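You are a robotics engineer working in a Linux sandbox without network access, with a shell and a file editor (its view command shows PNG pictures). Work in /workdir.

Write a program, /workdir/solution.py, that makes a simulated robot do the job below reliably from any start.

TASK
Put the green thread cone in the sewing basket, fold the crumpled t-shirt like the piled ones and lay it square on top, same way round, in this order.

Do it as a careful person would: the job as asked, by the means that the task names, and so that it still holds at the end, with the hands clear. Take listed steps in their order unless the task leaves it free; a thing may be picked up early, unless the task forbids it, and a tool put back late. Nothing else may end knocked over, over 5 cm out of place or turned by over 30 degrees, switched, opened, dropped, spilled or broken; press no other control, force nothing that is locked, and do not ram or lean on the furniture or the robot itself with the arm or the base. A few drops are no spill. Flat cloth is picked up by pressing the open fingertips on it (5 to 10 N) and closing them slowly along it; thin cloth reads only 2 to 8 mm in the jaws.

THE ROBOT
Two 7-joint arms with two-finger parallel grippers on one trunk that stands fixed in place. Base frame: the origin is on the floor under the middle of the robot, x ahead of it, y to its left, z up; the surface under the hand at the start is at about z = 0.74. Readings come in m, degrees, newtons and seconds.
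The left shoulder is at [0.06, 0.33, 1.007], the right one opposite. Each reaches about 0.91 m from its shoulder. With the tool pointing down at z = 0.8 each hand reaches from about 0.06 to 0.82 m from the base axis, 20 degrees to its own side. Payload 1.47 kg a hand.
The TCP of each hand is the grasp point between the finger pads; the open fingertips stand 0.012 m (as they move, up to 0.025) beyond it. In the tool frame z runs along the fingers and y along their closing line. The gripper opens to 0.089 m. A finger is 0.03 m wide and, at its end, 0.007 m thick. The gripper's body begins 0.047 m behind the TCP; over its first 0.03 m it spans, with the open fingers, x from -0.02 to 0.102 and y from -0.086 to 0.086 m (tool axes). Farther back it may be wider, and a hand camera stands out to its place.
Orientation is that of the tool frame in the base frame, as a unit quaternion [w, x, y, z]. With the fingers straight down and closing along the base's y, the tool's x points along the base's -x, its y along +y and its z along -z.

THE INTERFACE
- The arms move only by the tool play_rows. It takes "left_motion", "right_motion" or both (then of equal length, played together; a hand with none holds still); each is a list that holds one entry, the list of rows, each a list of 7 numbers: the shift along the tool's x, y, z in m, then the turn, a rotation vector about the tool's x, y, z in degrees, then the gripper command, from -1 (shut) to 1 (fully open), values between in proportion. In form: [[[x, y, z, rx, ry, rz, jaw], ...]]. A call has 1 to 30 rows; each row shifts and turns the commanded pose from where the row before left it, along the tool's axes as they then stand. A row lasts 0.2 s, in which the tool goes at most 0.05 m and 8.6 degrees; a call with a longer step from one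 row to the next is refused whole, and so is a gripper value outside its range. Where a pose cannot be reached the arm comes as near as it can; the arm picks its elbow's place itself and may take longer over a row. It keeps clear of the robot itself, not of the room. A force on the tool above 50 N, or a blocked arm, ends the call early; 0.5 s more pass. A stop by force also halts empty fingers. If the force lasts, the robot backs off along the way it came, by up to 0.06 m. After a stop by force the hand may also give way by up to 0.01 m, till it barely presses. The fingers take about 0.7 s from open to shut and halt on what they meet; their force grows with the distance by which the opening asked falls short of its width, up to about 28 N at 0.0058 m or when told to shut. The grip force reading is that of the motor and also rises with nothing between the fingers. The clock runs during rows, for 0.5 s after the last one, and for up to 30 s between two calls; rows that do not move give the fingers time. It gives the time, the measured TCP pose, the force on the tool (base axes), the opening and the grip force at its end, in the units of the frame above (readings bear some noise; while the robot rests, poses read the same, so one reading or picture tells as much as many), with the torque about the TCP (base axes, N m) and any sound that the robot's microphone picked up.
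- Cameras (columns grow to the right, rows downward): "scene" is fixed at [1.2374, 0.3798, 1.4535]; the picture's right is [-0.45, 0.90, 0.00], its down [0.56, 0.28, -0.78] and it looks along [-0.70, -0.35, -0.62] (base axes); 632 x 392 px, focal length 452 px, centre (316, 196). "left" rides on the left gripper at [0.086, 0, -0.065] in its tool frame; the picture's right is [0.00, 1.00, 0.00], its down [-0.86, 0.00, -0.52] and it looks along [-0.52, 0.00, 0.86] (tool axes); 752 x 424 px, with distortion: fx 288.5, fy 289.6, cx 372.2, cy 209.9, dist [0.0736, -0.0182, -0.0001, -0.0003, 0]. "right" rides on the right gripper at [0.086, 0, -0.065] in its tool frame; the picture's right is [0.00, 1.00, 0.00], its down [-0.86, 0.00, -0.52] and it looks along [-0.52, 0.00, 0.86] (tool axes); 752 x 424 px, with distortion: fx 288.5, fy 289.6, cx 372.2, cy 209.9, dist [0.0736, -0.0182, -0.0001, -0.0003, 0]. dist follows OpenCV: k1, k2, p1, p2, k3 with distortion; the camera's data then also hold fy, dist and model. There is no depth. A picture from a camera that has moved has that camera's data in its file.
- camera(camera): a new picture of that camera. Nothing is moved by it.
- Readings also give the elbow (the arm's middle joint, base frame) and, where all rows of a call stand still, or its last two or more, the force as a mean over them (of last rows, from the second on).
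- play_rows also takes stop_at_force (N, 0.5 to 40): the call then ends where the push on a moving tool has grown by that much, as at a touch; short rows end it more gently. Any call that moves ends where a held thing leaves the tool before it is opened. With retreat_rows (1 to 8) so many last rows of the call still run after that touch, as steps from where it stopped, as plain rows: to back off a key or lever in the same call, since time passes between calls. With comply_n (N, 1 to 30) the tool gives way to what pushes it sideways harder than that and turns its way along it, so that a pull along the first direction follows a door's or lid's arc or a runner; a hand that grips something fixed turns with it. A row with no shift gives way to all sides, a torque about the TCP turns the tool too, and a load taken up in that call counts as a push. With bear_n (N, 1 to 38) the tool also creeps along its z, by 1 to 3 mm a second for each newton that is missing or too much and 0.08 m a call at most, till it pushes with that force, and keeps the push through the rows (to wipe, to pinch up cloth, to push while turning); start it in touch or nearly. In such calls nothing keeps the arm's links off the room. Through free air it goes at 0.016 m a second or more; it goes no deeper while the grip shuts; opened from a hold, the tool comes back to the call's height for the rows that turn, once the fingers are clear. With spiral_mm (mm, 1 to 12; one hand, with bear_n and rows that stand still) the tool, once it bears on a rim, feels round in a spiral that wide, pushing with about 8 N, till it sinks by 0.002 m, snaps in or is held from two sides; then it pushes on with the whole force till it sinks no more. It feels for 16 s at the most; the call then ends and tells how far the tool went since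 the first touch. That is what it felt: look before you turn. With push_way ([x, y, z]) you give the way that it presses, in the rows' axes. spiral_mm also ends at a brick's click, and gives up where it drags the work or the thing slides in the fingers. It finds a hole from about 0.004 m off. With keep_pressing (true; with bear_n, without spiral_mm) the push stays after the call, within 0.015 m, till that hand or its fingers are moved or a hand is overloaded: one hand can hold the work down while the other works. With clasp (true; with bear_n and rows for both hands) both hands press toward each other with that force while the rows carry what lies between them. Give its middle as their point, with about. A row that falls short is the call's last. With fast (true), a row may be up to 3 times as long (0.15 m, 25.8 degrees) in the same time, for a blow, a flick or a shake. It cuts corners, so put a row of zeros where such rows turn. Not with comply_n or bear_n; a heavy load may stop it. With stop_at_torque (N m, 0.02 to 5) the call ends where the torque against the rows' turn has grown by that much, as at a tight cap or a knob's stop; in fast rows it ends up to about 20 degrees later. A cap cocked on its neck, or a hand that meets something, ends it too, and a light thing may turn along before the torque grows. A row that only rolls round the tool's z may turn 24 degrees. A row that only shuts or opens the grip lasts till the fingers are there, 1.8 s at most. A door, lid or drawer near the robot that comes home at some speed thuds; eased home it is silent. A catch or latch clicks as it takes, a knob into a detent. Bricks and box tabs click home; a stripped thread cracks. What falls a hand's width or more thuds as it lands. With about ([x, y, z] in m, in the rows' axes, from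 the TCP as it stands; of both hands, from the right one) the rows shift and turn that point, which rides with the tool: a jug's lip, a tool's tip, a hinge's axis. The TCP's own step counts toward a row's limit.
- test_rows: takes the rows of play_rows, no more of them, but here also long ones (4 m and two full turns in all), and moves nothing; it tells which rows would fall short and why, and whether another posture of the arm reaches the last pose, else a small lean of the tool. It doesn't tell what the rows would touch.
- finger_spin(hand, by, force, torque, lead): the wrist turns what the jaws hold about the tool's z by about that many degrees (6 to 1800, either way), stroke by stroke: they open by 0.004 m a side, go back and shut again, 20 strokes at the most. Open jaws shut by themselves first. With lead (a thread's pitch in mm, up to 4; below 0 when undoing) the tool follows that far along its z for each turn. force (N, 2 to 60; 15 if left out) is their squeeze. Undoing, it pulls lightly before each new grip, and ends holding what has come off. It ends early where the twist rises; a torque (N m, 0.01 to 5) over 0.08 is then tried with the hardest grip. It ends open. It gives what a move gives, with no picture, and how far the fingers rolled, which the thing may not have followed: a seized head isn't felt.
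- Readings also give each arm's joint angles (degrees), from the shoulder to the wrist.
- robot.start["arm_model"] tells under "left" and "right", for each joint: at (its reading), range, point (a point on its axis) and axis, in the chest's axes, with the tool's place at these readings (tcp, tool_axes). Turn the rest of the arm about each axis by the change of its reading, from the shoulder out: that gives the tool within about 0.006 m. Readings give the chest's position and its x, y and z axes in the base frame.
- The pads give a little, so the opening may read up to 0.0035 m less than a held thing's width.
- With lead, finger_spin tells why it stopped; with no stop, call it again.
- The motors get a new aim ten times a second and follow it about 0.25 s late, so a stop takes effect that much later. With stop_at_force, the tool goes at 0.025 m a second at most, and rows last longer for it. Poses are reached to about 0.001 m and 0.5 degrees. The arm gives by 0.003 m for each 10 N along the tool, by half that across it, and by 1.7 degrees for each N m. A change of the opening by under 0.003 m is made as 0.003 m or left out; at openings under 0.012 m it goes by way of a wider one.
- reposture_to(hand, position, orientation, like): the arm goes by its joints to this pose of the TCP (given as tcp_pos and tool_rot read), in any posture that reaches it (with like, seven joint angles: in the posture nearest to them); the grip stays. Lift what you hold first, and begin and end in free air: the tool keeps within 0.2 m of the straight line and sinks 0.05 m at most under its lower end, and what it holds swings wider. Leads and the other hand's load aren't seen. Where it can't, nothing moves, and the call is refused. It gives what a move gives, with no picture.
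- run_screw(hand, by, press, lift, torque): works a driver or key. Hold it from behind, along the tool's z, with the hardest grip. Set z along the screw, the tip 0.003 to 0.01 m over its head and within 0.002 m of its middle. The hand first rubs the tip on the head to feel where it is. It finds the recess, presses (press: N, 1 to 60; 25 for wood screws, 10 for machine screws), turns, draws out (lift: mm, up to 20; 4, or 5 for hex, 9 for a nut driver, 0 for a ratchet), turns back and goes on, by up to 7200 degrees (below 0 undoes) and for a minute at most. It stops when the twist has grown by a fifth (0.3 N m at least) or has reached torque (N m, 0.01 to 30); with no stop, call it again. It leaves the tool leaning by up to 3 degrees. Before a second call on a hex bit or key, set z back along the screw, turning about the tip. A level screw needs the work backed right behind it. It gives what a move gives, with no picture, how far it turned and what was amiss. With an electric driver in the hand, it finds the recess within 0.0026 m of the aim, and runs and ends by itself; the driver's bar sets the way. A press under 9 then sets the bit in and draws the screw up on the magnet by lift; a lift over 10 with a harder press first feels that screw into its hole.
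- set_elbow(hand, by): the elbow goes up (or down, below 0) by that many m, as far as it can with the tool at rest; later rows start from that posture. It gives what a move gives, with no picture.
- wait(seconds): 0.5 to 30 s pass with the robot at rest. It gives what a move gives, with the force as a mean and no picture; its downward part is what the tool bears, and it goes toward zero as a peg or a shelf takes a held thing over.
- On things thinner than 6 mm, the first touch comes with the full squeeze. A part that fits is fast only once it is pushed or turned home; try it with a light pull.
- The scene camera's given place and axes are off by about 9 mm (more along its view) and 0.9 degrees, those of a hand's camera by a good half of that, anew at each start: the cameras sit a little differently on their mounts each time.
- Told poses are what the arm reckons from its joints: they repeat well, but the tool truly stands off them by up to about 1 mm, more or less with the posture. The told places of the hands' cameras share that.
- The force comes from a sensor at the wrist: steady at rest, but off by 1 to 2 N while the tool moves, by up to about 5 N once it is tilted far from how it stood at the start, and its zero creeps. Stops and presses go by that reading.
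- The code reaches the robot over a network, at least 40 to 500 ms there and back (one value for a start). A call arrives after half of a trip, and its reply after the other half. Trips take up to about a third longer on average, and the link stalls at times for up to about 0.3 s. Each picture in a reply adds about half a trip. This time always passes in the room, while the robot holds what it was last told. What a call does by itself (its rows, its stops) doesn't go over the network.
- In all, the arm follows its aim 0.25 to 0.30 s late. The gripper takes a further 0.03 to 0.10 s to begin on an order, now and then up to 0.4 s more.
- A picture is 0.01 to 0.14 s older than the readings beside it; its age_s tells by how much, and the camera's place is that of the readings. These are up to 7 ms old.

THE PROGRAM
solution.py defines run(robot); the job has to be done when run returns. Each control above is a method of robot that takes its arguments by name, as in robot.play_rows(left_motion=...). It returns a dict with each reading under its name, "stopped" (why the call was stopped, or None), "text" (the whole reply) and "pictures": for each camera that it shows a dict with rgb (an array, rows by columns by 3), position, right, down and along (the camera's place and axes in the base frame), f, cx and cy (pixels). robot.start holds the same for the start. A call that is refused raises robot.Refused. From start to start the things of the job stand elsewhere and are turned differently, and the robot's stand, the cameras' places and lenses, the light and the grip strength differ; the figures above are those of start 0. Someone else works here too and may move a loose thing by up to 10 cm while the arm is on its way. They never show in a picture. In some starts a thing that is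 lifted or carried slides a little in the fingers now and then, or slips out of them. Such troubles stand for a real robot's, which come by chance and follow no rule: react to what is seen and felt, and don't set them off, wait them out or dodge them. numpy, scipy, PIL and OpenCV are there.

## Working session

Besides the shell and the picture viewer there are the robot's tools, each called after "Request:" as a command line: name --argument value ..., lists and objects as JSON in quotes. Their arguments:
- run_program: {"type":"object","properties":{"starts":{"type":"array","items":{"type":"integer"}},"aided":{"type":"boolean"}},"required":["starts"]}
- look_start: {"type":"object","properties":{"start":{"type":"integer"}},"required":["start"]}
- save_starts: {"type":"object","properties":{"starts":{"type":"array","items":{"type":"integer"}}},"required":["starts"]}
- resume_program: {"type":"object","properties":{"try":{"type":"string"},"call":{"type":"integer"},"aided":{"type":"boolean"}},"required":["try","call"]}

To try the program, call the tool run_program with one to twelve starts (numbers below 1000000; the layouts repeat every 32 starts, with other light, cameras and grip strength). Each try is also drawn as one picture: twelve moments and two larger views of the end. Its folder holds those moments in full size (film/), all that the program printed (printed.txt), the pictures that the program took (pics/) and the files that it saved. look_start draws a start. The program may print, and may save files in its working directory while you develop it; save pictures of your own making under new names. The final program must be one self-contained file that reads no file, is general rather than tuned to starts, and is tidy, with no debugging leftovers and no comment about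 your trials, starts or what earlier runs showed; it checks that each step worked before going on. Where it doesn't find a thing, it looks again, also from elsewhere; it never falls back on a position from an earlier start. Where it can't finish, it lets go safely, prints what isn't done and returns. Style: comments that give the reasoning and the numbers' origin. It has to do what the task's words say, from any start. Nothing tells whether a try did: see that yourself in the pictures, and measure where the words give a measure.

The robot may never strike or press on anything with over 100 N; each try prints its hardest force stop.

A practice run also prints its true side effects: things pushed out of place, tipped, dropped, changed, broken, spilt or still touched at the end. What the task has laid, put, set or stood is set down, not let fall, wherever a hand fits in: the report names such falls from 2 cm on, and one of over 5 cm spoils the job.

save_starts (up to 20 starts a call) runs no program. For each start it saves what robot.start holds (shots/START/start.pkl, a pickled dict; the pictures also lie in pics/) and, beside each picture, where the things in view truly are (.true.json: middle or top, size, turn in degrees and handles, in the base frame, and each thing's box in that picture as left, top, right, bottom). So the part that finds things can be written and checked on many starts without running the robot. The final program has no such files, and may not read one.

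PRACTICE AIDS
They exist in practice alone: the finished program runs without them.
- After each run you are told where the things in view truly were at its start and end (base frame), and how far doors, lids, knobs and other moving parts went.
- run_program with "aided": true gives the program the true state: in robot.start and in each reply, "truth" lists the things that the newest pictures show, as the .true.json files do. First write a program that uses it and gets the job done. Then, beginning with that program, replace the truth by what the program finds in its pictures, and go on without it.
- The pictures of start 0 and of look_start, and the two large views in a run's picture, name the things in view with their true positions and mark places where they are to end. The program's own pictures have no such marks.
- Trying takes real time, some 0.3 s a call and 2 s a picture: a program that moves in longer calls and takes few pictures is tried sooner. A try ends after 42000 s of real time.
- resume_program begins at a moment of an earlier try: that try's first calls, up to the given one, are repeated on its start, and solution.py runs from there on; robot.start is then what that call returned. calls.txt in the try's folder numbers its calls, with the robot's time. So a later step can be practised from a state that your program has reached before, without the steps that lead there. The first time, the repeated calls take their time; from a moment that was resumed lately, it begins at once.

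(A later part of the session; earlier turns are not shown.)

View /workdir/dev/m0.png

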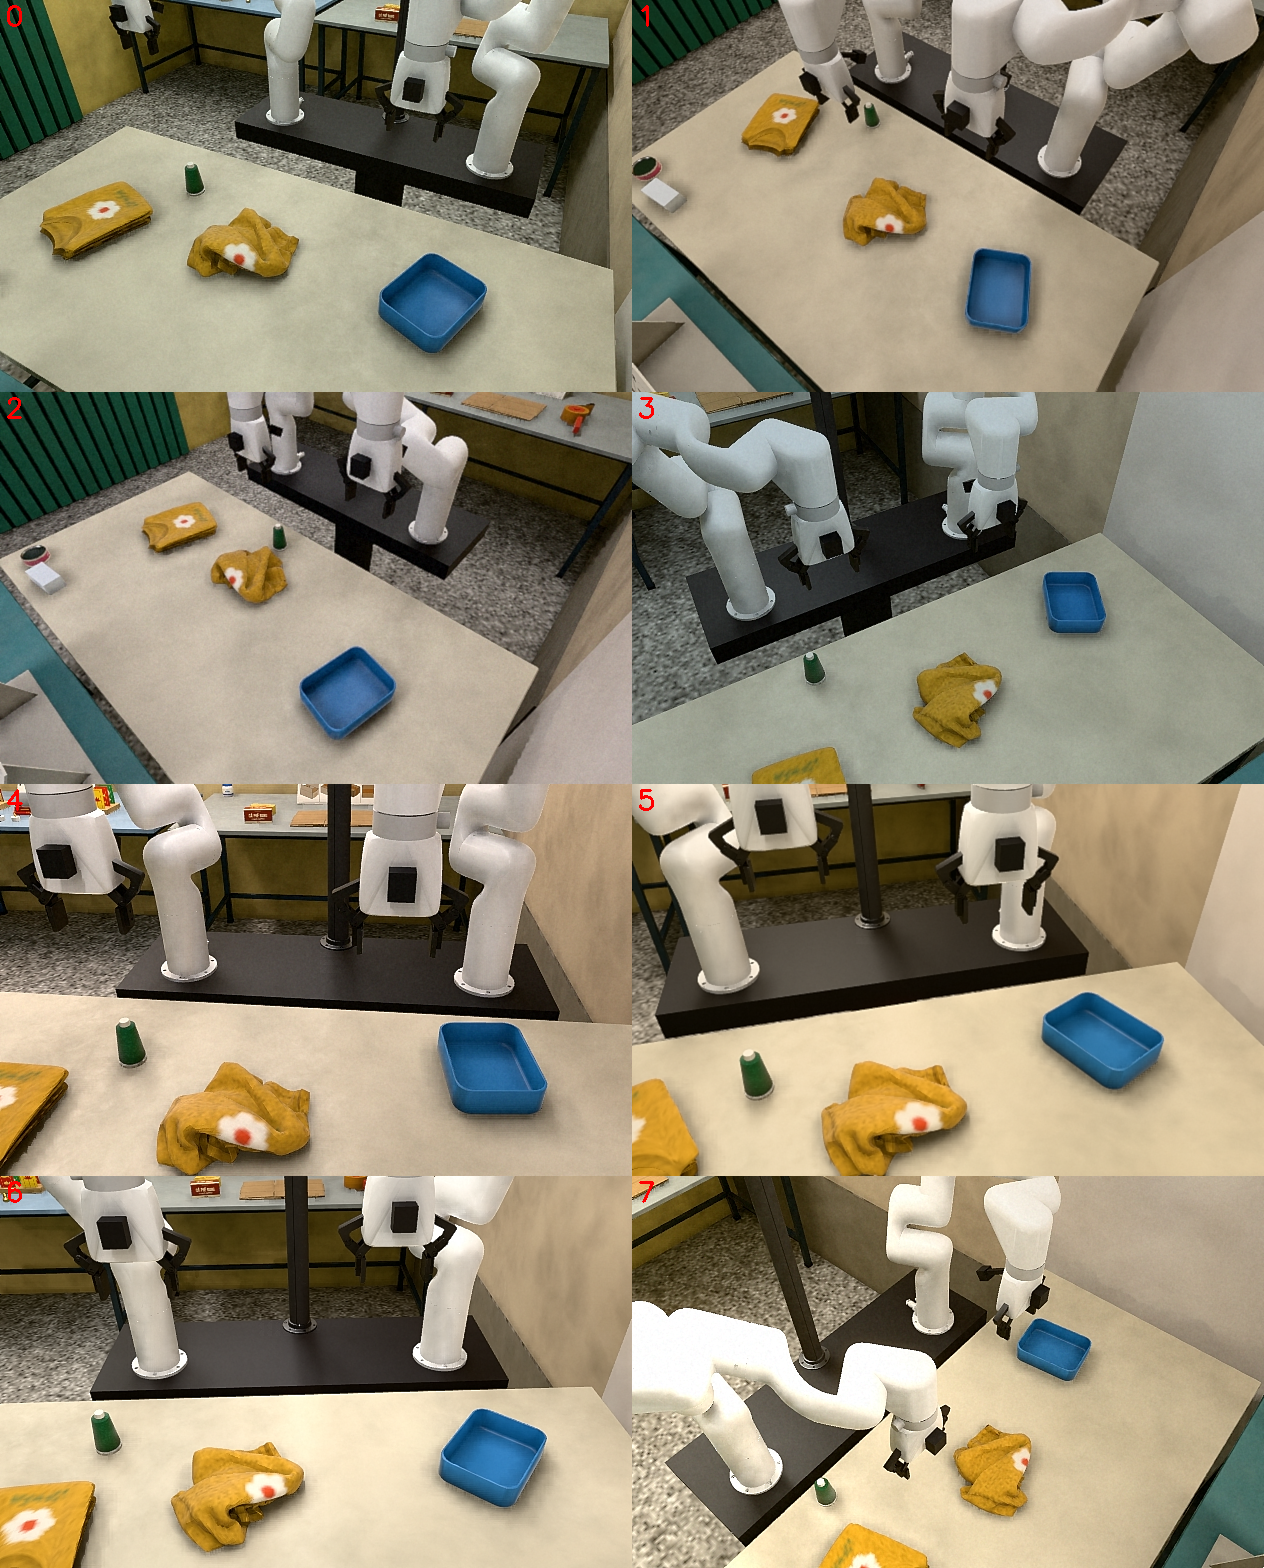

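View /workdir/dev/m2.png

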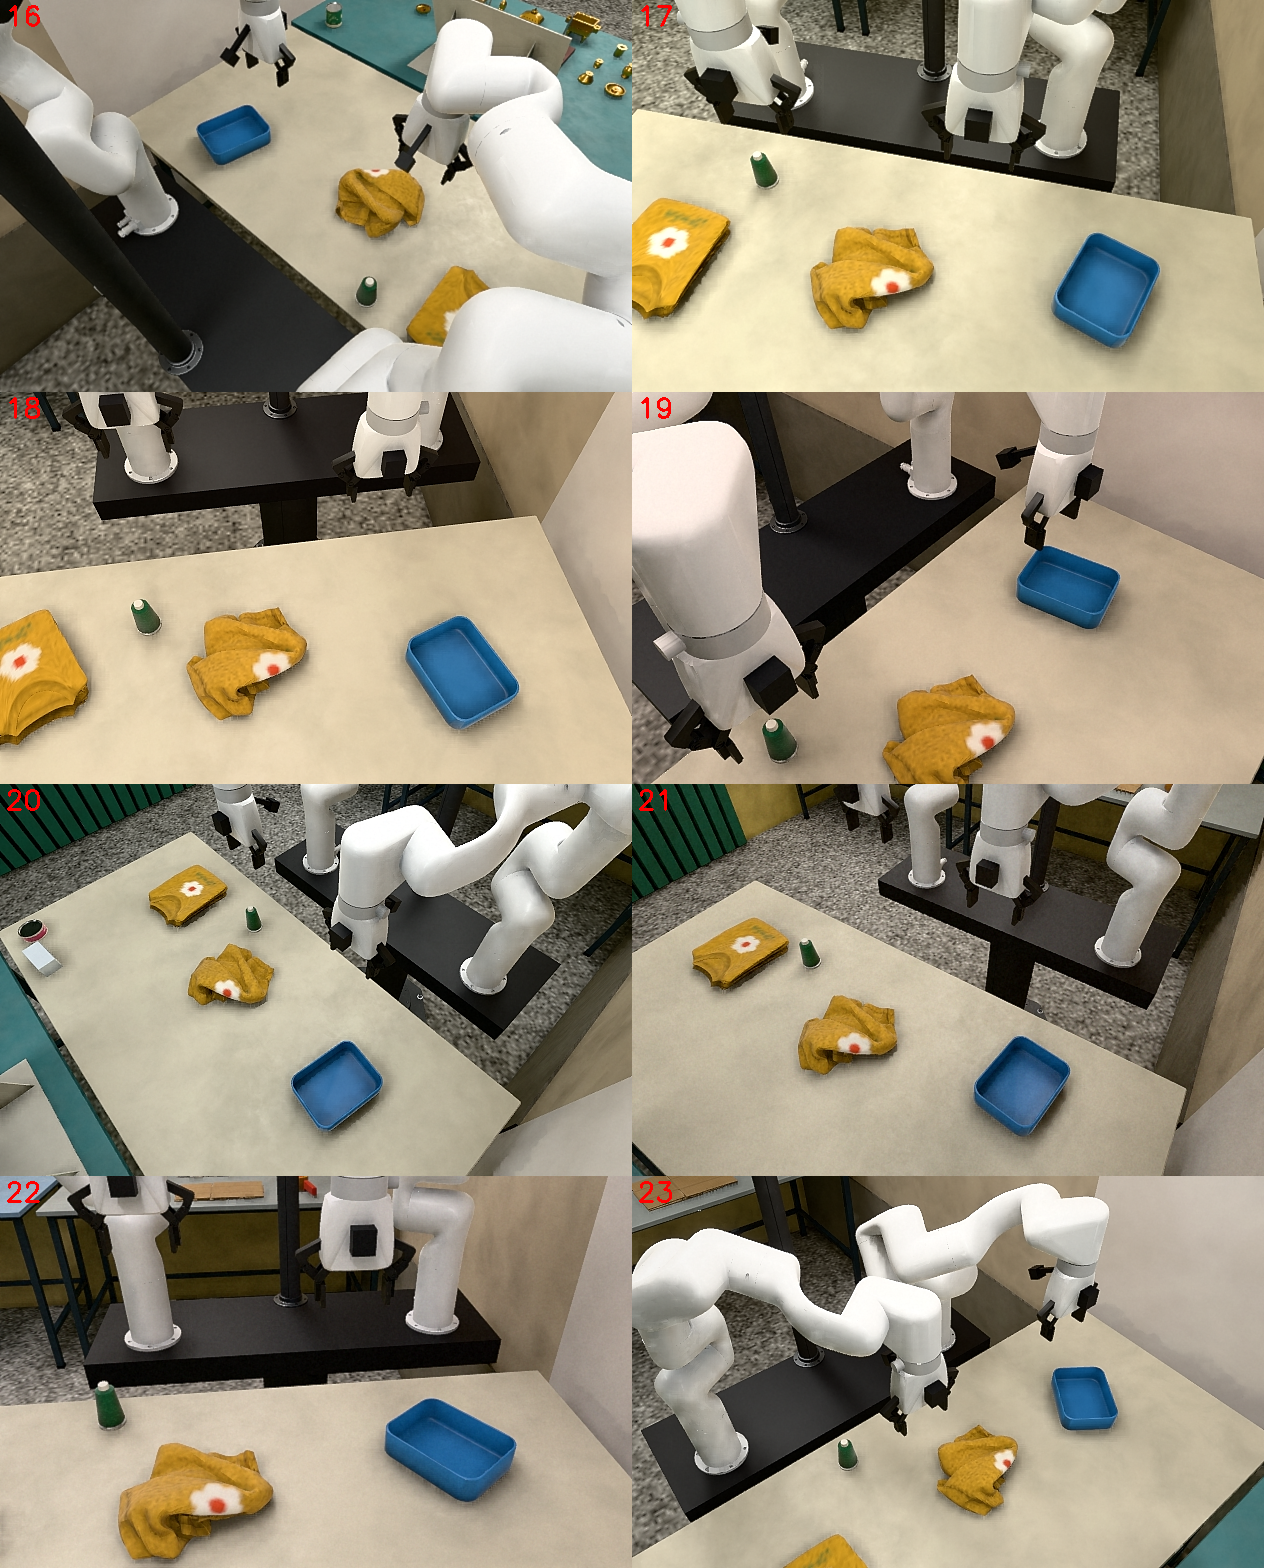

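View /workdir/dev/m3.png

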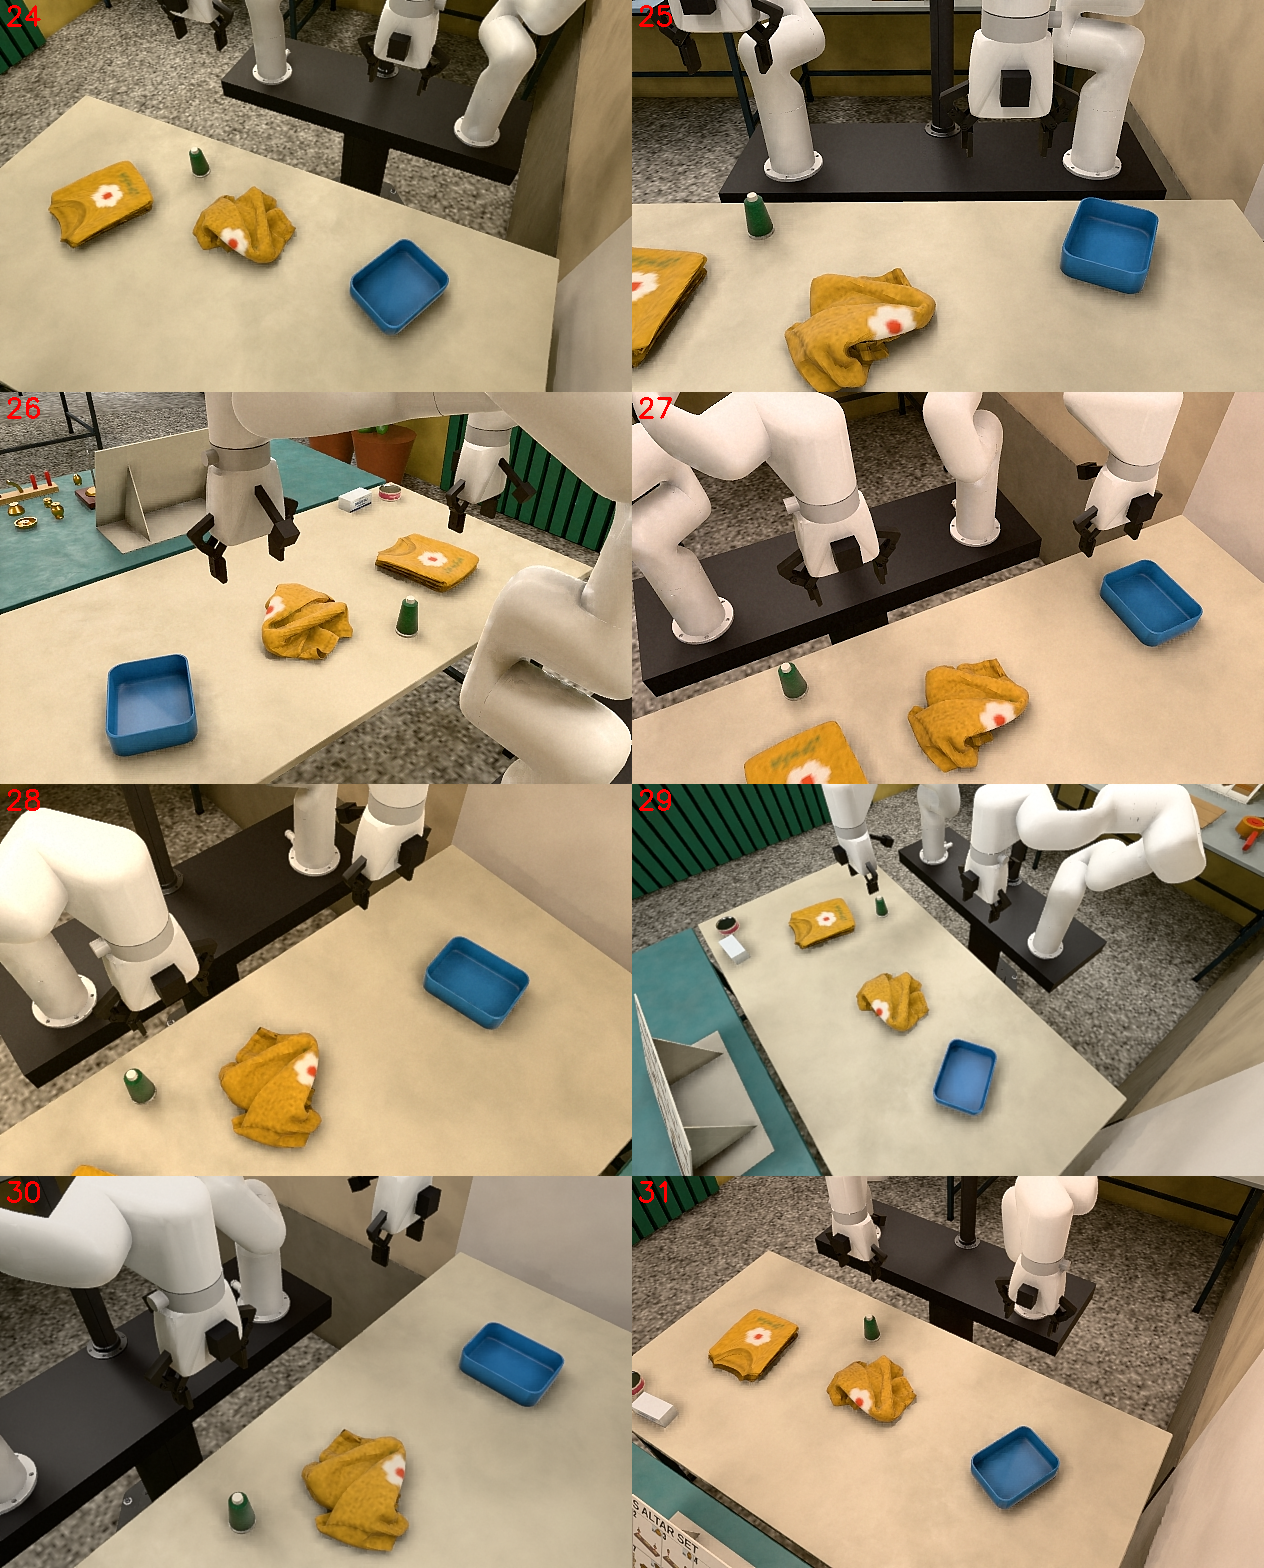

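```bash
cd /workdir; cat > dev/lib.py <<'E'
import time
import numpy as np
import cv2
from scipy.spatial.transform import Rotation as Rot, Slerp

HANDS = ("left", "right")
DOWN = np.diag([-1.0, 1.0, -1.0])

def quat_to_mat(q):
    return Rot.from_quat([q[1], q[2], q[3], q[0]]).as_matrix()

def mat_to_quat(R):
    x, y, z, w = Rot.from_matrix(R).as_quat()
    return [float(w), float(x), float(y), float(z)]

def rot(axis, deg):
    axis = np.asarray(axis, float)
    return Rot.from_rotvec(axis / np.linalg.norm(axis) * np.radians(deg)).as_matrix()

def down(yaw=0.0, pitch=0.0, roll=0.0):
    """pitch>0: fingers point forward (away from the camera side)"""
    return rot([0, 0, 1], yaw) @ rot([0, 1, 0], -pitch) @ rot([1, 0, 0], roll) @ DOWN

def jaw_of(width):
    return float(np.clip(width / 0.089 * 2 - 1, -1, 1))

class Bot:
    def __init__(self, robot):
        self.robot = robot
        self.last = robot.start
        self.jaw = {h: (1.0 if robot.start[h + "_gripper_width"] > 0.085 else -1.0 if robot.start[h + "_grip_force"] > 5 or robot.start[h + "_gripper_width"]<0.012 else jaw_of(robot.start[h + "_gripper_width"])) for h in HANDS}
        self.truth = robot.start.get("truth")
        self.n = 0

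    def note(self, r):
        if "left_tcp_pos" in r:
            self.last = r
        if r.get("truth"):
            self.truth = r["truth"]
        return r

    def pos(self, h):
        return np.array(self.last[h + "_tcp_pos"], float)

    def rot(self, h):
        return quat_to_mat(self.last[h + "_tool_rot"])

    def width(self, h):
        return self.last[h + "_gripper_width"]

    def force(self, h):
        return np.array(self.last[h + "_force"], float)

    def picture(self, cam):
        r = self.note(self.robot.camera(camera=cam))
        return r["pictures"][cam]

    def rows(self, h, poses):
        p, R = self.pos(h), self.rot(h)
        out = []
        for q, S, jaw in poses:
            d = R.T @ (q - p)
            w = np.degrees(Rot.from_matrix(R.T @ S).as_rotvec())
            out.append([float(v) for v in (*d, *w, jaw)])
            p, R = q, S
        return out

    def plan(self, ways, step=0.04, turn=8.0):
        """ways: hand -> list of (pos, rot or None, jaw or None); equal lengths"""
        cur = {h: (self.pos(h), self.rot(h), self.jaw[h]) for h in ways}
        poses = {h: [] for h in ways}
        for i in range(len(next(iter(ways.values())))):
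            nxt, n = {}, 1
            for h in ways:
                w = tuple(ways[h][i]) + (None, None)
                p = cur[h][0] if w[0] is None else np.asarray(w[0], float)
                R = cur[h][1] if w[1] is None else w[1]
                j = cur[h][2] if w[2] is None else w[2]
                nxt[h] = (p, R, j)
                ang = np.degrees(Rot.from_matrix(cur[h][1].T @ R).magnitude())
                n = max(n, int(np.ceil(np.linalg.norm(p - cur[h][0]) / step - 1e-6)), int(np.ceil(ang / turn - 1e-6)))
            for h in ways:
                (p0, R0, j0), (p1, R1, j1) = cur[h], nxt[h]
                w = Rot.from_matrix(R0.T @ R1).as_rotvec()
                for k in range(1, n + 1):
                    t = k / n
                    poses[h].append((p0 + (p1 - p0) * t, R0 @ Rot.from_rotvec(w * t).as_matrix(), j0 + (j1 - j0) * t))
            cur = nxt
        return poses

    def play(self, poses, **opt):
        rows = {h: self.rows(h, poses[h]) for h in poses}
        n = len(next(iter(rows.values())))
        for a in range(0, n, 30):
            t0 = time.time()
            r = self.note(self.robot.play_rows(**{h + "_motion": [rows[h][a:a + 30]] for h in rows}, **opt))
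            for h in rows:
                self.jaw[h] = rows[h][a:a + 30][-1][6]
            print("play %d rows t=%.1f real %.1f" % (min(30, n - a), r["time"], time.time() - t0), r["stopped"], *[
                "%s p=%s err=%.4f F=%s w=%.4f" % (h[0], np.round(self.pos(h), 4), np.linalg.norm(self.pos(h) - poses[h][min(n, a + 30) - 1][0]), self.force(h), self.width(h)) for h in rows], flush=True)
            if r["stopped"]:
                break
        return r

    def go(self, step=0.045, turn=8.0, opt={}, **ways):
        return self.play(self.plan(ways, step, turn), **opt)

def thing(b, name):
    return [t for t in b.truth if t["name"] == name]

def project(pic, P):
    P = np.atleast_2d(P) - pic["position"]
    z = P @ pic["along"]
    x, y = P @ pic["right"] / z, P @ pic["down"] / z
    if "dist" in pic:
        k1, k2, p1, p2, k3 = pic["dist"]
        r2 = np.minimum(x * x + y * y, 3.0)
        g = 1 + k1 * r2 + k2 * r2 ** 2 + k3 * r2 ** 3
        x, y = x * g + 2 * p1 * x * y + p2 * (r2 + 2 * x * x), y * g + p1 * (r2 + 2 * y * y) + 2 * p2 * x * y
    uv = np.stack([pic["f"] * x + pic["cx"], pic.get("fy", pic["f"]) * y + pic["cy"]], -1)
    uv[z < 0.01] = -1e4
    return uv
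E
cat > dev/t1.py <<'E'
import pickle
def keep(b, cam, name):
    t0=time.time()
    p = b.picture(cam)
    pickle.dump((p, b.truth, {k:v for k,v in b.last.items() if k not in('pictures',)}), open(name + ".pkl", "wb"))
    print('pic',name,time.time()-t0)
    return p

def run(robot):
    b = Bot(robot)
    print(b.truth)
    s = np.array(thing(b, "yellow t-shirt")[0]["centre"])
    r=b.go(left=[([0.45, 0.3, 1.1], down(0))], right=[([0.5, -0.43, 1.12], down(0, -31))])
    print(r.keys(), r["text"], r["pictures"].keys())
    keep(b, "right", "pile")
    b.go(right=[([s[0]+0.06, s[1], 1.0], down(0, -31))])
    keep(b, "right", "shirt")
    b.go(right=[([s[0]+0.1, s[1], 0.9], down(0, -60))])
    keep(b, "right", "shirt2")
    b.go(right=[([s[0]-0.12, s[1], 0.9], down(0, 0))])
    keep(b, "right", "shirt3")
    print(b.truth)
E
cat dev/lib.py dev/t1.py > solution.py
```

```text
(no output)
```

Request:
run_program --starts '[1]' --aided true

```text
start 1: the program ran to its end; ended at 9 s after 8 calls; force stops 0; side effects: none; picture: runs/004_start1/film.png
truly, at the start (base frame, m): green thread cone middle [0.283, -0.217, 0.783], turned 83.0 degrees; tee basket top [0.506, 0.405, 0.744], turned -62.0 degrees; yellow t-shirt middle [0.514, 0.039, 0.764], its own corners (two of the hem, then the upper outer ends) [[0.497, 0.065, 0.741], [0.494, 0.039, 0.741], [0.553, 0.001, 0.741], [0.433, 0.026, 0.747]], the middle of its top edge [0.571, 0.061, 0.75], 23% lying open; sewing basket middle [0.506, 0.405, 0.765], turned -62.0 degrees; folded yellow t-shirt middle [0.466, -0.429, 0.771], turned -68.0 degrees; folded yellow t-shirt middle [0.479, -0.431, 0.75], turned -70.0 degrees
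truly, at the end (base frame, m): green thread cone middle [0.283, -0.217, 0.783], turned 83.0 degrees; tee basket top [0.506, 0.405, 0.744], turned -62.0 degrees; yellow t-shirt middle [0.514, 0.039, 0.764], its own corners (two of the hem, then the upper outer ends) [[0.497, 0.065, 0.741], [0.494, 0.039, 0.741], [0.553, 0.001, 0.741], [0.433, 0.026, 0.747]], the middle of its top edge [0.571, 0.061, 0.75], 23% lying open; sewing basket middle [0.506, 0.405, 0.765], turned -62.0 degrees
.0888
dict_keys(['stopped', 'text', 'time', 'left_tcp_pos', 'left_tool_rot', 'left_force', 'left_ft_torque', 'left_gripper_width', 'left_grip_force', 'left_joint angles', 'left_elbow', 'right_tcp_pos', 'right_tool_rot', 'right_force', 'right_ft_torque', 'right_gripper_width', 'right_grip_force', 'right_joint angles', 'right_elbow', "left joints allow a turn about the tool's z of", "right joints allow a turn about the tool's z of", 'chest position', 'chest axes', 'truth', 'pictures']) time: 2.6
left_tcp_pos: [0.4492, 0.3005, 1.1003]
left_tool_rot: [0.0, 0.0, 1.0, 0.0]
left_force: [-0.3, -0.2, -0.1]
left_ft_torque: [0.04, -0.04, 0.01]
left_gripper_width: 0.0888
left_grip_force: 0.0
left_joint angles: [69.2, -29.4, -48.7, 111.1, -21.6, 89.4, -155.3]
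left_elbow: [0.057, 0.4498, 1.279]
right_tcp_pos: [0.4992, -0.4302, 1.1215]
right_tool_rot: [-0.265, 0.001, 0.964, 0.003]
right_force: [-0.2, 0.1, -0.3]
right_ft_torque: [0.0, 0.02, -0.01]
right_gripper_width: 0.0888
right_grip_force: 0.1
right_joint angles: [-38.0, 36.2, 54.9, 51.5, -26.9, 134.4, -175.3]
right_elbow: [0.2421, -0.4183, 1.226]
left joints allow a turn about the tool's z of: [60.0, -350.0]
right joints allow a turn about the tool's z of: [360.0, 0.0]
chest position: [-0.0001, 0.0, 1.0072]
chest axes: [[1.0, -0.0002, 0.0], [0.0002, 1.0, -0.0001], [0.0, 0.0001, 1.0]] dict_keys([])
pic pile 0.9223530292510986
play 11 rows t=5.4 real 2.0 None r p=[ 0.5483 -0.1118  1.0342] err=0.1568 F=[ 0.1 -0.3 -0.5] w=0.0888
pic shirt 0.7438561916351318
play 5 rows t=6.3 real 0.6 None r p=[ 0.5487 -0.1111  1.0331] err=0.2110 F=[-0.4 -0.2 -0.5] w=0.0888
pic shirt2 0.6076188087463379
play 6 rows t=8.7 real 1.6 None r p=[0.3936 0.0385 0.8996] err=0.0008 F=[ 0.3 -0.1  0.2] w=0.0888
pic shirt3 0.6445894241333008
[{'name': 'green thread cone', 'centre': [0.283, -0.217, 0.783], 'size': [0.048, 0.048, 0.086], 'yaw': 83.0, 'tilt': 0, 'foot_top_z': [0.74, 0.826]}, {'name': 'tee basket', 'top': [0.506, 0.405, 0.744], 'size': [0.132, 0.172], 'yaw': -62.0}, {'name': 'yellow t-shirt', 'centre': [0.514, 0.039, 0.764], 'corners': [[0.478, 0.156, 0.767], [0.397, 0.093, 0.752], [0.531, -0.066, 0.751], [0.627, 0.008, 0.741]], 'top_z': 0.808, 'own_corners': [[0.497, 0.065, 0.741], [0.494, 0.039, 0.741], [0.553, 0.001, 0.741], [0.433, 0.026, 0.747]], 'lies_open': 0.23, 'neck': [0.571, 0.061, 0.75]}, {'name': 'sewing basket', 'centre': [0.506, 0.405, 0.765], 'size': [0.14, 0.18, 0.05], 'yaw': -62.0, 'tilt': 0, 'foot_top_z': [0.74, 0.79]}]
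```

```bash
cd /workdir; ls -R runs/004_start1 | head -50; cat runs/004_start1/calls.txt; cd runs/004_start1/pics; python3 -c "
import cv2,glob,numpy as np
fs=sorted(glob.glob('*right.png'));print(fs)
ims=[cv2.imread(f) for f in fs][-4:]
cv2.imwrite('/workdir/dev/v.png',np.vstack([np.hstack(ims[:2]),np.hstack(ims[2:])]))"
```

```text
runs/004_start1:
calls.txt
film
film.png
pics
pile.pkl
printed.txt
shirt.pkl
shirt2.pkl
shirt3.pkl
solution.py

runs/004_start1/film:
00_0s.png
01_0s.png
02_0s.png
03_5s.png
04_5s.png
05_5s.png
06_5s.png
07_5s.png
08_5s.png
09_9s.png
10_9s.png
11_9s.png

runs/004_start1/pics:
000_left.json
000_left.png
000_right.json
000_right.png
000_scene.json
000_scene.png
002_right.json
002_right.png
005_right.json
005_right.png
007_right.json
007_right.png
009_right.json
009_right.png
1 2.6 s play_rows
2 2.6 s camera
3 5.4 s play_rows
4 5.4 s camera
5 6.3 s play_rows
6 6.3 s camera
7 8.7 s play_rows
8 8.7 s camera
['000_right.png', '002_right.png', '005_right.png', '007_right.png', '009_right.png']
```

View /workdir/dev/v.png

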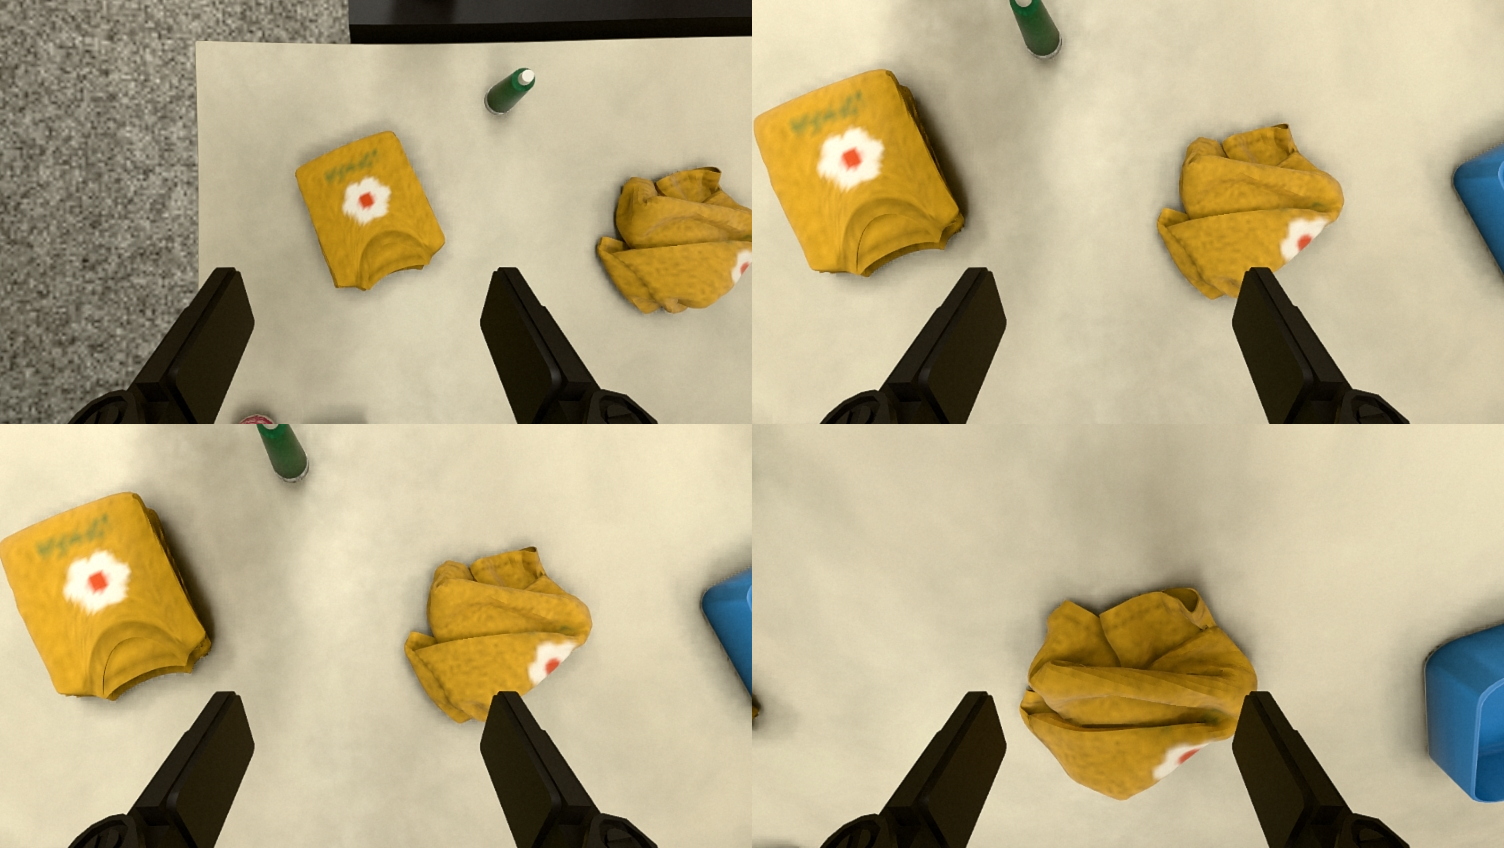

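```bash
cd /workdir; cat >> dev/lib.py <<'E'

class Arm:
    def __init__(self, start, h):
        m = start["arm_model"][h]
        self.q0 = np.radians(m["at"])
        self.lo, self.hi = np.radians(m["range"]).T
        c = np.array(start["chest position"])
        self.point = np.array(m["point"]) + c
        self.axis = np.array(m["axis"]); self.axis /= np.linalg.norm(self.axis, axis=1)[:, None]
        self.tcp = np.array(m["tcp"]) + c
        self.R0 = Rot.from_matrix(np.array(m["tool_axes"]).T).as_matrix()
        self.K = [np.array([[0, -a[2], a[1]], [a[2], 0, -a[0]], [-a[1], a[0], 0]]) for a in self.axis]

    def fk(self, q):
        R, t = np.eye(3), np.zeros(3)
        pts, axs = np.zeros((7, 3)), np.zeros((7, 3))
        for i in range(7):
            pts[i], axs[i] = R @ self.point[i] + t, R @ self.axis[i]
            d = q[i] - self.q0[i]
            S = np.eye(3) + np.sin(d) * self.K[i] + (1 - np.cos(d)) * self.K[i] @ self.K[i]
            t = t + R @ (self.point[i] - S @ self.point[i])
            R = R @ S
        return R @ self.tcp + t, R @ self.R0, pts, axs

    def ik(self, p, R, q, iters=60):
        q = np.array(q, float)
        for _ in range(iters):
            pp, RR, pts, axs = self.fk(q)
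            e = np.r_[p - pp, 0.25 * cv2.Rodrigues(R @ RR.T)[0].ravel()]
            if np.linalg.norm(e) < 3e-4:
                break
            J = np.vstack([np.cross(axs, pp - pts).T, 0.25 * axs.T])
            dq = J.T @ np.linalg.solve(J @ J.T + 4e-4 * np.eye(6), e)
            q = np.clip(q + dq * min(1, 0.3 / np.abs(dq).max()), self.lo, self.hi)
        return q, np.linalg.norm(e)
E
cat > dev/k1.py <<'E'
exec(open('dev/lib.py').read())
import pickle
st=pickle.load(open('shots/1/start.pkl','rb'))
A=Arm(st,'right')
q=np.radians([-38.0, 36.2, 54.9, 51.5, -26.9, 134.4, -175.3])
print(A.fk(q)[:2])
q0=np.radians([20,-5,0,116,0,70,20])
print(A.fk(q0)[:2])
for z,pitch in [(0.755,0),(0.755,20),(0.755,40),(1.0,0),(1.1,0),(1.2,0),(1.3,0),(1.2,30),(1.3,30),(1.4,30),(1.3,60),(1.4,60),(1.4,90)]:
    out=[]
    for y in [-0.33,-0.15,0,0.15,0.3]:
        xm=None
        q=q0
        for x in np.arange(0.2,1.0,0.01):
            R=rot([0,1,0],-pitch)@down(180)
            q,e=A.ik(np.array([x,y,z]),R,q)
            if e<1e-3: xm=round(x,2)
        out.append(xm and float(xm))
    print(z,pitch,out)
E
python3 dev/k1.py
cat > dev/t2.py <<'E'
import pickle
def keep(b, cam, name):
    p = b.picture(cam)
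    pickle.dump((p, b.truth, {k:v for k,v in b.last.items() if k not in('pictures',)}), open(name + ".pkl", "wb"))
    print(name, [(t['own_corners'], t['neck'], t['lies_open']) for t in thing(b,'yellow t-shirt')])
    return p

def run(robot):
    b = Bot(robot)
    s = thing(b, "yellow t-shirt")[0]
    c = np.array(s['own_corners'][3])
    g = np.array([c[0], c[1], 0])
    b.go(left=[([0.35, 0.4, 1.1], down(-90))], right=[(g+[0,0,0.9], down(90))])
    print(b.last['text'])
    keep(b,'right','a')
    b.go(right=[(g+[0,0,0.80], None, jaw_of(0.05))])
    b.go(right=[(g+[0,0,0.745],)], step=0.01, opt=dict(stop_at_force=5))
    keep(b,'right','b')
    b.go(right=[(None,None,j) for j in np.linspace(0,-1,8)], opt=dict(bear_n=7))
    keep(b,'right','c')
    b.go(right=[(g+[0,0,0.9],),([0.45,-0.05,1.0],),([0.45,-0.05,1.35],rot([0,1,0],-45)@down(90))],step=0.03)
    keep(b,'scene','d')
    keep(b,'left','e')
    print(b.last['text'])
E
cat dev/lib.py dev/t2.py > solution.py
```

```text
(array([ 0.49910321, -0.4301834 ,  1.12162349]), array([[-0.85887259,  0.00215095, -0.51218479],
       [-0.00201166,  0.9999693 ,  0.00757274],
       [ 0.51218535,  0.00753436, -0.85884189]]))
(array([ 0.47902713, -0.17771101,  1.00522063]), array([[ 9.99867722e-01,  1.20784962e-04, -1.62642213e-02],
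       [ 2.26390448e-05, -9.99981792e-01, -6.03451654e-03],
       [-1.62646540e-02,  6.03335010e-03, -9.99849519e-01]]))
0.755 0 [0.78, 0.76, 0.7, 0.6, 0.42]
0.755 20 [None, 0.84, 0.78, 0.68, 0.5]
0.755 40 [0.91, 0.89, 0.84, 0.73, 0.55]
1.0 0 [0.74, 0.71, 0.65, 0.54, 0.31]
1.1 0 [0.69, 0.66, 0.59, 0.46, None]
1.2 0 [0.61, 0.58, 0.5, 0.33, None]
1.3 0 [0.49, 0.45, 0.34, None, None]
1.2 30 [0.78, 0.75, 0.68, 0.53, None]
1.3 30 [0.69, 0.66, 0.57, 0.32, None]
1.4 30 [0.56, 0.51, 0.32, None, None]
1.3 60 [0.85, 0.83, 0.76, 0.62, None]
1.4 60 [0.78, 0.74, 0.65, 0.44, None]
1.4 90 [0.87, 0.85, 0.78, 0.66, None]
```

Request:
run_program --starts '[1]' --aided true

```text
start 1: the program ran to its end; ended at 19 s after 10 calls; force stops 0; side effects: tee shirt is still touched; picture: runs/005_start1/film.png
truly, at the start (base frame, m): green thread cone middle [0.283, -0.217, 0.783], turned 83.0 degrees; tee basket top [0.506, 0.405, 0.744], turned -62.0 degrees; yellow t-shirt middle [0.514, 0.039, 0.764], its own corners (two of the hem, then the upper outer ends) [[0.497, 0.065, 0.741], [0.494, 0.039, 0.741], [0.553, 0.001, 0.741], [0.433, 0.026, 0.747]], the middle of its top edge [0.571, 0.061, 0.75], 23% lying open; sewing basket middle [0.506, 0.405, 0.765], turned -62.0 degrees; folded yellow t-shirt middle [0.466, -0.429, 0.771], turned -68.0 degrees; folded yellow t-shirt middle [0.479, -0.431, 0.75], turned -70.0 degrees
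truly, at the end (base frame, m): green thread cone middle [0.283, -0.217, 0.783], turned 83.0 degrees; tee basket top [0.506, 0.405, 0.744], turned -62.0 degrees; yellow t-shirt middle [0.476, -0.034, 0.833], its own corners (two of the hem, then the upper outer ends) [[0.412, -0.022, 0.902], [0.383, -0.068, 0.776], [0.517, -0.049, 0.741], [0.452, -0.046, 0.984]], the middle of its top edge [0.464, -0.022, 0.744], 16% lying open; sewing basket middle [0.506, 0.405, 0.765], turned -62.0 degrees; folded yellow t-shirt middle [0.466, -0.429, 0.771], turned -68.0 degrees
rip_force: 0.0
right_joint angles: [157.0, -76.3, -77.3, 107.2, -72.8, 97.8, -175.4]
right_elbow: [0.3401, -0.393, 1.087]
left joints allow a turn about the tool's z of: [0.0, -360.0]
right joints allow a turn about the tool's z of: [360.0, 0.0]
chest position: [0.0001, -0.0001, 1.0072]
chest axes: [[1.0, 0.0, -0.0001], [0.0, 1.0, 0.0], [0.0001, 0.0, 1.0]]
a [([[0.497, 0.065, 0.741], [0.494, 0.039, 0.741], [0.553, 0.001, 0.741], [0.433, 0.026, 0.747]], [0.571, 0.061, 0.75], 0.23)]
play 3 rows t=6.0 real 3.6 None r p=[0.4332 0.0257 0.8001] err=0.0004 F=[-0.1 -0.3 -0.2] w=0.0497
play 6 rows t=8.1 real 21.8 stopped in row 4 (right hand): the force on the tool changed by as much as was asked; the commanded pose now lies on the row's line, as far along as the tool got r p=[0.4334 0.0268 0.7749] err=0.0299 F=[ 0.  -0.1  2.9] w=0.0497
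b [([[0.496, 0.068, 0.741], [0.494, 0.04, 0.741], [0.553, 0.001, 0.741], [0.43, 0.03, 0.748]], [0.571, 0.061, 0.75], 0.23)]
play 8 rows t=16.0 real 103.7 None r p=[0.4333 0.027  0.7728] err=0.0021 F=[ 0.3 -1.   7.2] w=0.0053
c [([[0.486, 0.07, 0.741], [0.481, 0.04, 0.741], [0.544, 0.0, 0.741], [0.435, 0.031, 0.751]], [0.561, 0.061, 0.75], 0.22)]
play 22 rows t=18.9 real 31.2 None r p=[ 0.4501 -0.0503  1.0053] err=0.3447 F=[ 0.  -0.2 -0.6] w=0.0032
d [([[0.413, -0.021, 0.902], [0.384, -0.056, 0.777], [0.517, -0.049, 0.741], [0.452, -0.046, 0.984]], [0.465, -0.021, 0.744], 0.16)]
e [([[0.412, -0.021, 0.902], [0.384, -0.061, 0.777], [0.517, -0.049, 0.741], [0.452, -0.046, 0.984]], [0.465, -0.022, 0.744], 0.16)]
time: 18.9
left_tcp_pos: [0.3565, 0.3776, 1.0978]
left_tool_rot: [-0.002, 0.629, 0.778, 0.002]
left_force: [0.1, -0.1, 0.3]
left_ft_torque: [0.02, 0.02, 0.0]
left_gripper_width: 0.0888
left_grip_force: 0.1
left_joint angles: [132.1, -98.4, -19.3, 113.0, -54.7, 156.7, -175.3]
left_elbow: [0.272, 0.539, 1.013]
right_tcp_pos: [0.4501, -0.0503, 1.0053]
right_tool_rot: [0.006, -0.658, 0.753, -0.008]
right_force: [0.0, -0.2, -0.6]
right_ft_torque: [0.04, -0.01, 0.0]
right_gripper_width: 0.0032
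right_grip_force: 22.3
right_joint angles: [166.8, -97.3, -45.2, 103.1, -88.8, 135.4, -175.3]
right_elbow: [0.356, -0.3613, 1.0071]
right hand out of reach, approached as far as the arm can: row 11 (row 11: joint 7 at its end (1 is at the shoulder); short by 0.02 m and 3.0 degrees)
right joints allow a turn about the tool's z of: [350.0, 0.0]
chest position: [-0.0, -0.0001, 1.0072]
chest axes: [[1.0, 0.0, 0.0], [0.0, 1.0, 0.0], [0.0, 0.0, 1.0]]
```

View /workdir/runs/005_start1/film.png

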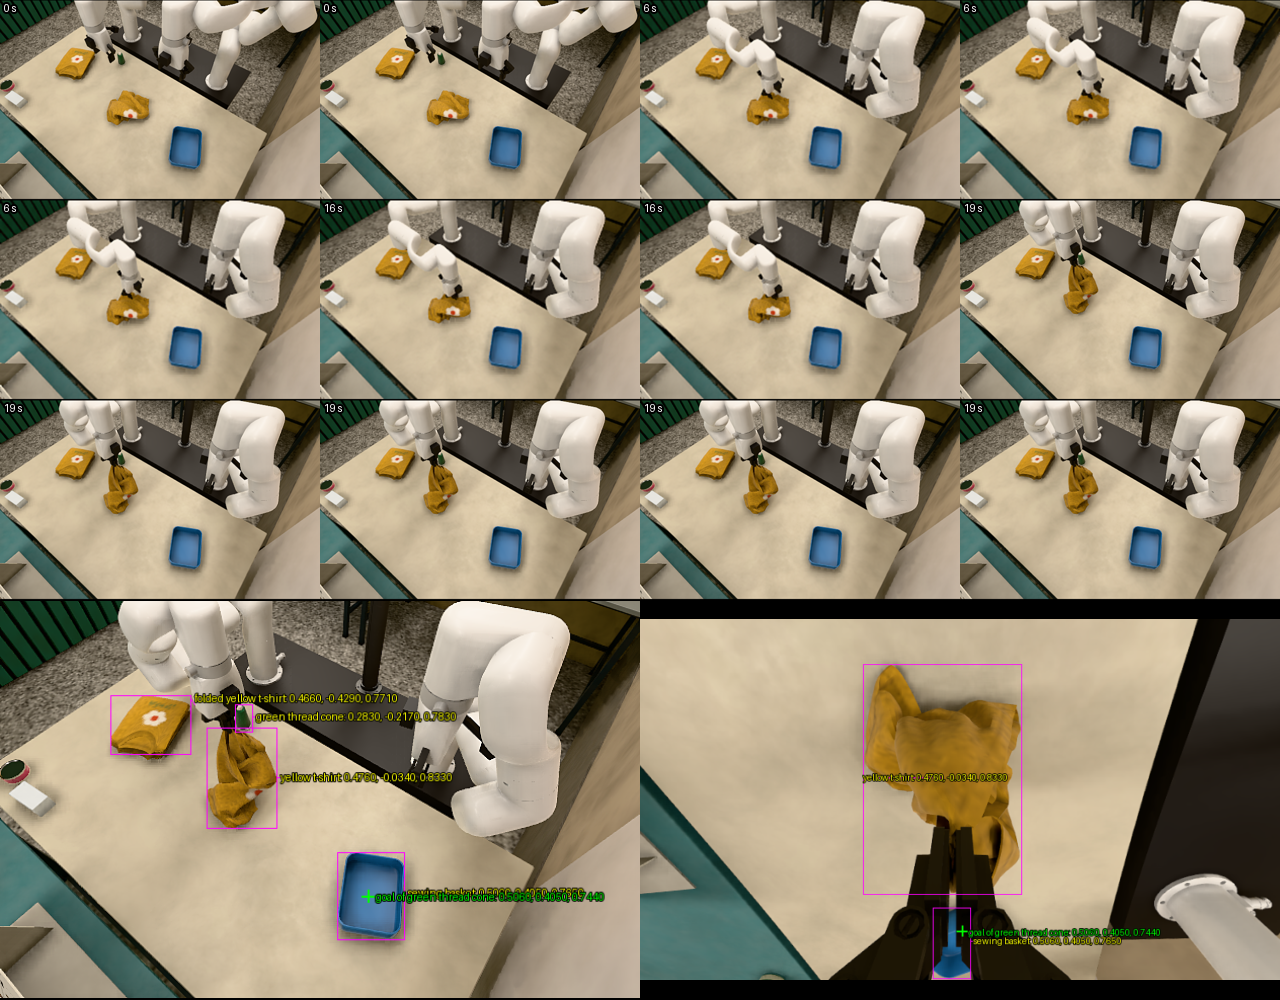

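```bash
cd /workdir; python3 - <<'E'
s=open('dev/lib.py').read()
a=s.index("    def plan(self"); b=s.index("    def play(self")
s=s[:a]+'''    def plan(self, ways, step=0.04, turn=8.0):
        """ways: hand -> list of (pos, rot or None, jaw or None); equal lengths"""
        cur = {h: (self.pos(h), self.rot(h), self.jaw[h]) for h in ways}
        poses = {h: [] for h in ways}
        for i in range(len(next(iter(ways.values())))):
            nxt, ang, n = {}, {}, 1
            for h in ways:
                w = tuple(ways[h][i]) + (None, None, None)
                p = cur[h][0] if w[0] is None else np.asarray(w[0], float)
                R = cur[h][1] if w[1] is None else w[1]
                j = cur[h][2] if w[2] is None else w[2]
                nxt[h] = (p, R, j)
                a0, a1 = angles(h, *cur[h][:2]), angles(h, p, R)
                ang[h] = (a0, a1)
                Rs = [orient(a0 + (a1 - a0) * t) for t in np.linspace(0, 1, 13)]
                total = 12 * max(np.degrees(Rot.from_matrix(A.T @ B).magnitude()) for A, B in zip(Rs, Rs[1:]))
                n = max(n, int(np.ceil(np.linalg.norm(p - cur[h][0]) / step - 1e-6)), int(np.ceil(total / turn - 1e-6)))
            for h in ways:
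                (p0, R0, j0), (p1, R1, j1), (a0, a1) = cur[h], nxt[h], ang[h]
                for k in range(1, n + 1):
                    t = k / n
                    poses[h].append((p0 + (p1 - p0) * t, orient(a0 + (a1 - a0) * t), j0 + (j1 - j0) * t))
            cur = nxt
        return poses

    def home(self, h, p, R):
        s = 1 if h == "left" else -1
        arm = Arm(self.robot.start, h) if "arm_model" in self.robot.start else None
        az = np.degrees(np.arctan2(p[1] - s * 0.33, p[0] - 0.06))
        self.note(self.robot.reposture_to(hand=h, position=[float(v) for v in p], orientation=mat_to_quat(R), like=[-s * float(az), -10, 0, 115, 0, 70, 0]))
        print("home", h, self.last["time"], self.last[h + "_joint angles"])

'''+s[b:]
s=s.replace('def jaw_of','''def orient(a):
    """a = (lean x, lean y, yaw): the fingers lean from straight down toward (x, y) by its length in degrees"""
    return Rot.from_rotvec(np.radians([a[1], -a[0], 0.0])).as_matrix() @ down(a[2])

def O(yaw, lx=0.0, ly=0.0):
    return orient((lx, ly, yaw))

def angles(h, p, R):
    z = R[:, 2]
    n = np.hypot(z[0], z[1])
    lean = z[:2] / max(n, 1e-9) * np.degrees(np.arctan2(n, -z[2]))
    M = Rot.from_rotvec(np.radians([lean[1], -lean[0], 0.0])).as_matrix().T @ R @ DOWN.T
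    yaw = np.degrees(np.arctan2(M[1, 0], M[0, 0]))
    w = p - 0.25 * z
    az = np.degrees(np.arctan2(w[1] - (0.33 if h == "left" else -0.33), w[0] - 0.06))
    return np.array([lean[0], lean[1], az + (yaw - az) % 360])

def jaw_of''')
s=s.replace('''            if r["stopped"]:
                break''','''            for l in r["text"].splitlines():
                if "out of reach" in l or "left the" in l or "sound" in l or "heard" in l:
                    print("   !!", l)
            if r["stopped"]:
                break''')
open('dev/lib.py','w').write(s)
E
cat > dev/aid.py <<'E'
import pickle
Z = np.array([0, 0, 1.0])
def keep(b, cam, name):
    p = b.picture(cam)
    pickle.dump((p, b.truth, {k:v for k,v in b.last.items() if k not in('pictures',)}), open(name + ".pkl", "wb"))
    print('PIC', name, cam, [(t['own_corners'], t['neck'], t['lies_open']) for t in thing(b,'yellow t-shirt')], b.last['left_joint angles'], b.last['right_joint angles'])
    return p

def corners(b):
    return np.array(thing(b, 'yellow t-shirt')[0]['own_corners'])

def at(p, z):
    return np.array([p[0], p[1], z])
E
cat > dev/t3.py <<'E'
def run(robot):
    b = Bot(robot)
    c = corners(b)[3]
    b.home('left', [0.45, 0.4, 1.05], O(180))
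    b.home('right', [0.45, -0.3, 1.05], O(180))
    # finger tip length on the bare table
    b.go(left=[([0.35, 0.22, 0.785], None, jaw_of(0.035))])
    b.go(left=[([0.35, 0.22, 0.755],)], step=0.004, opt=dict(stop_at_force=4))
    b.go(left=[([0.35, 0.22, 0.9],), ([0.35, 0.4, 1.0], O(270, 0, -60))], right=[(at(c, 1.0),), (at(c, 0.88), O(90), jaw_of(0.04))])
    b.go(right=[(at(c, 0.79),), (at(c, 0.78),), (at(c, 0.771),), (None, None, jaw_of(0.03)), (at(c,0.7705), None, jaw_of(0.02)), (at(c,0.770), None, jaw_of(0.01)), (at(c,0.7705), None, -1)])
    top = np.array([0.5, -0.05, 1.42])
    b.go(right=[(at(c, 0.9),), (top, O(90, 35, 65))])
    keep(b,'scene','a')
    keep(b,'left','b')
    b.go(left=[([0.45, 0.3, 1.15], O(180, 0, -90))], right=[()])
    keep(b,'left','c')
    keep(b,'scene','d')
    print(b.last['text'])
E
cat dev/lib.py dev/aid.py dev/t3.py > solution.py
```

```text
(no output)
```

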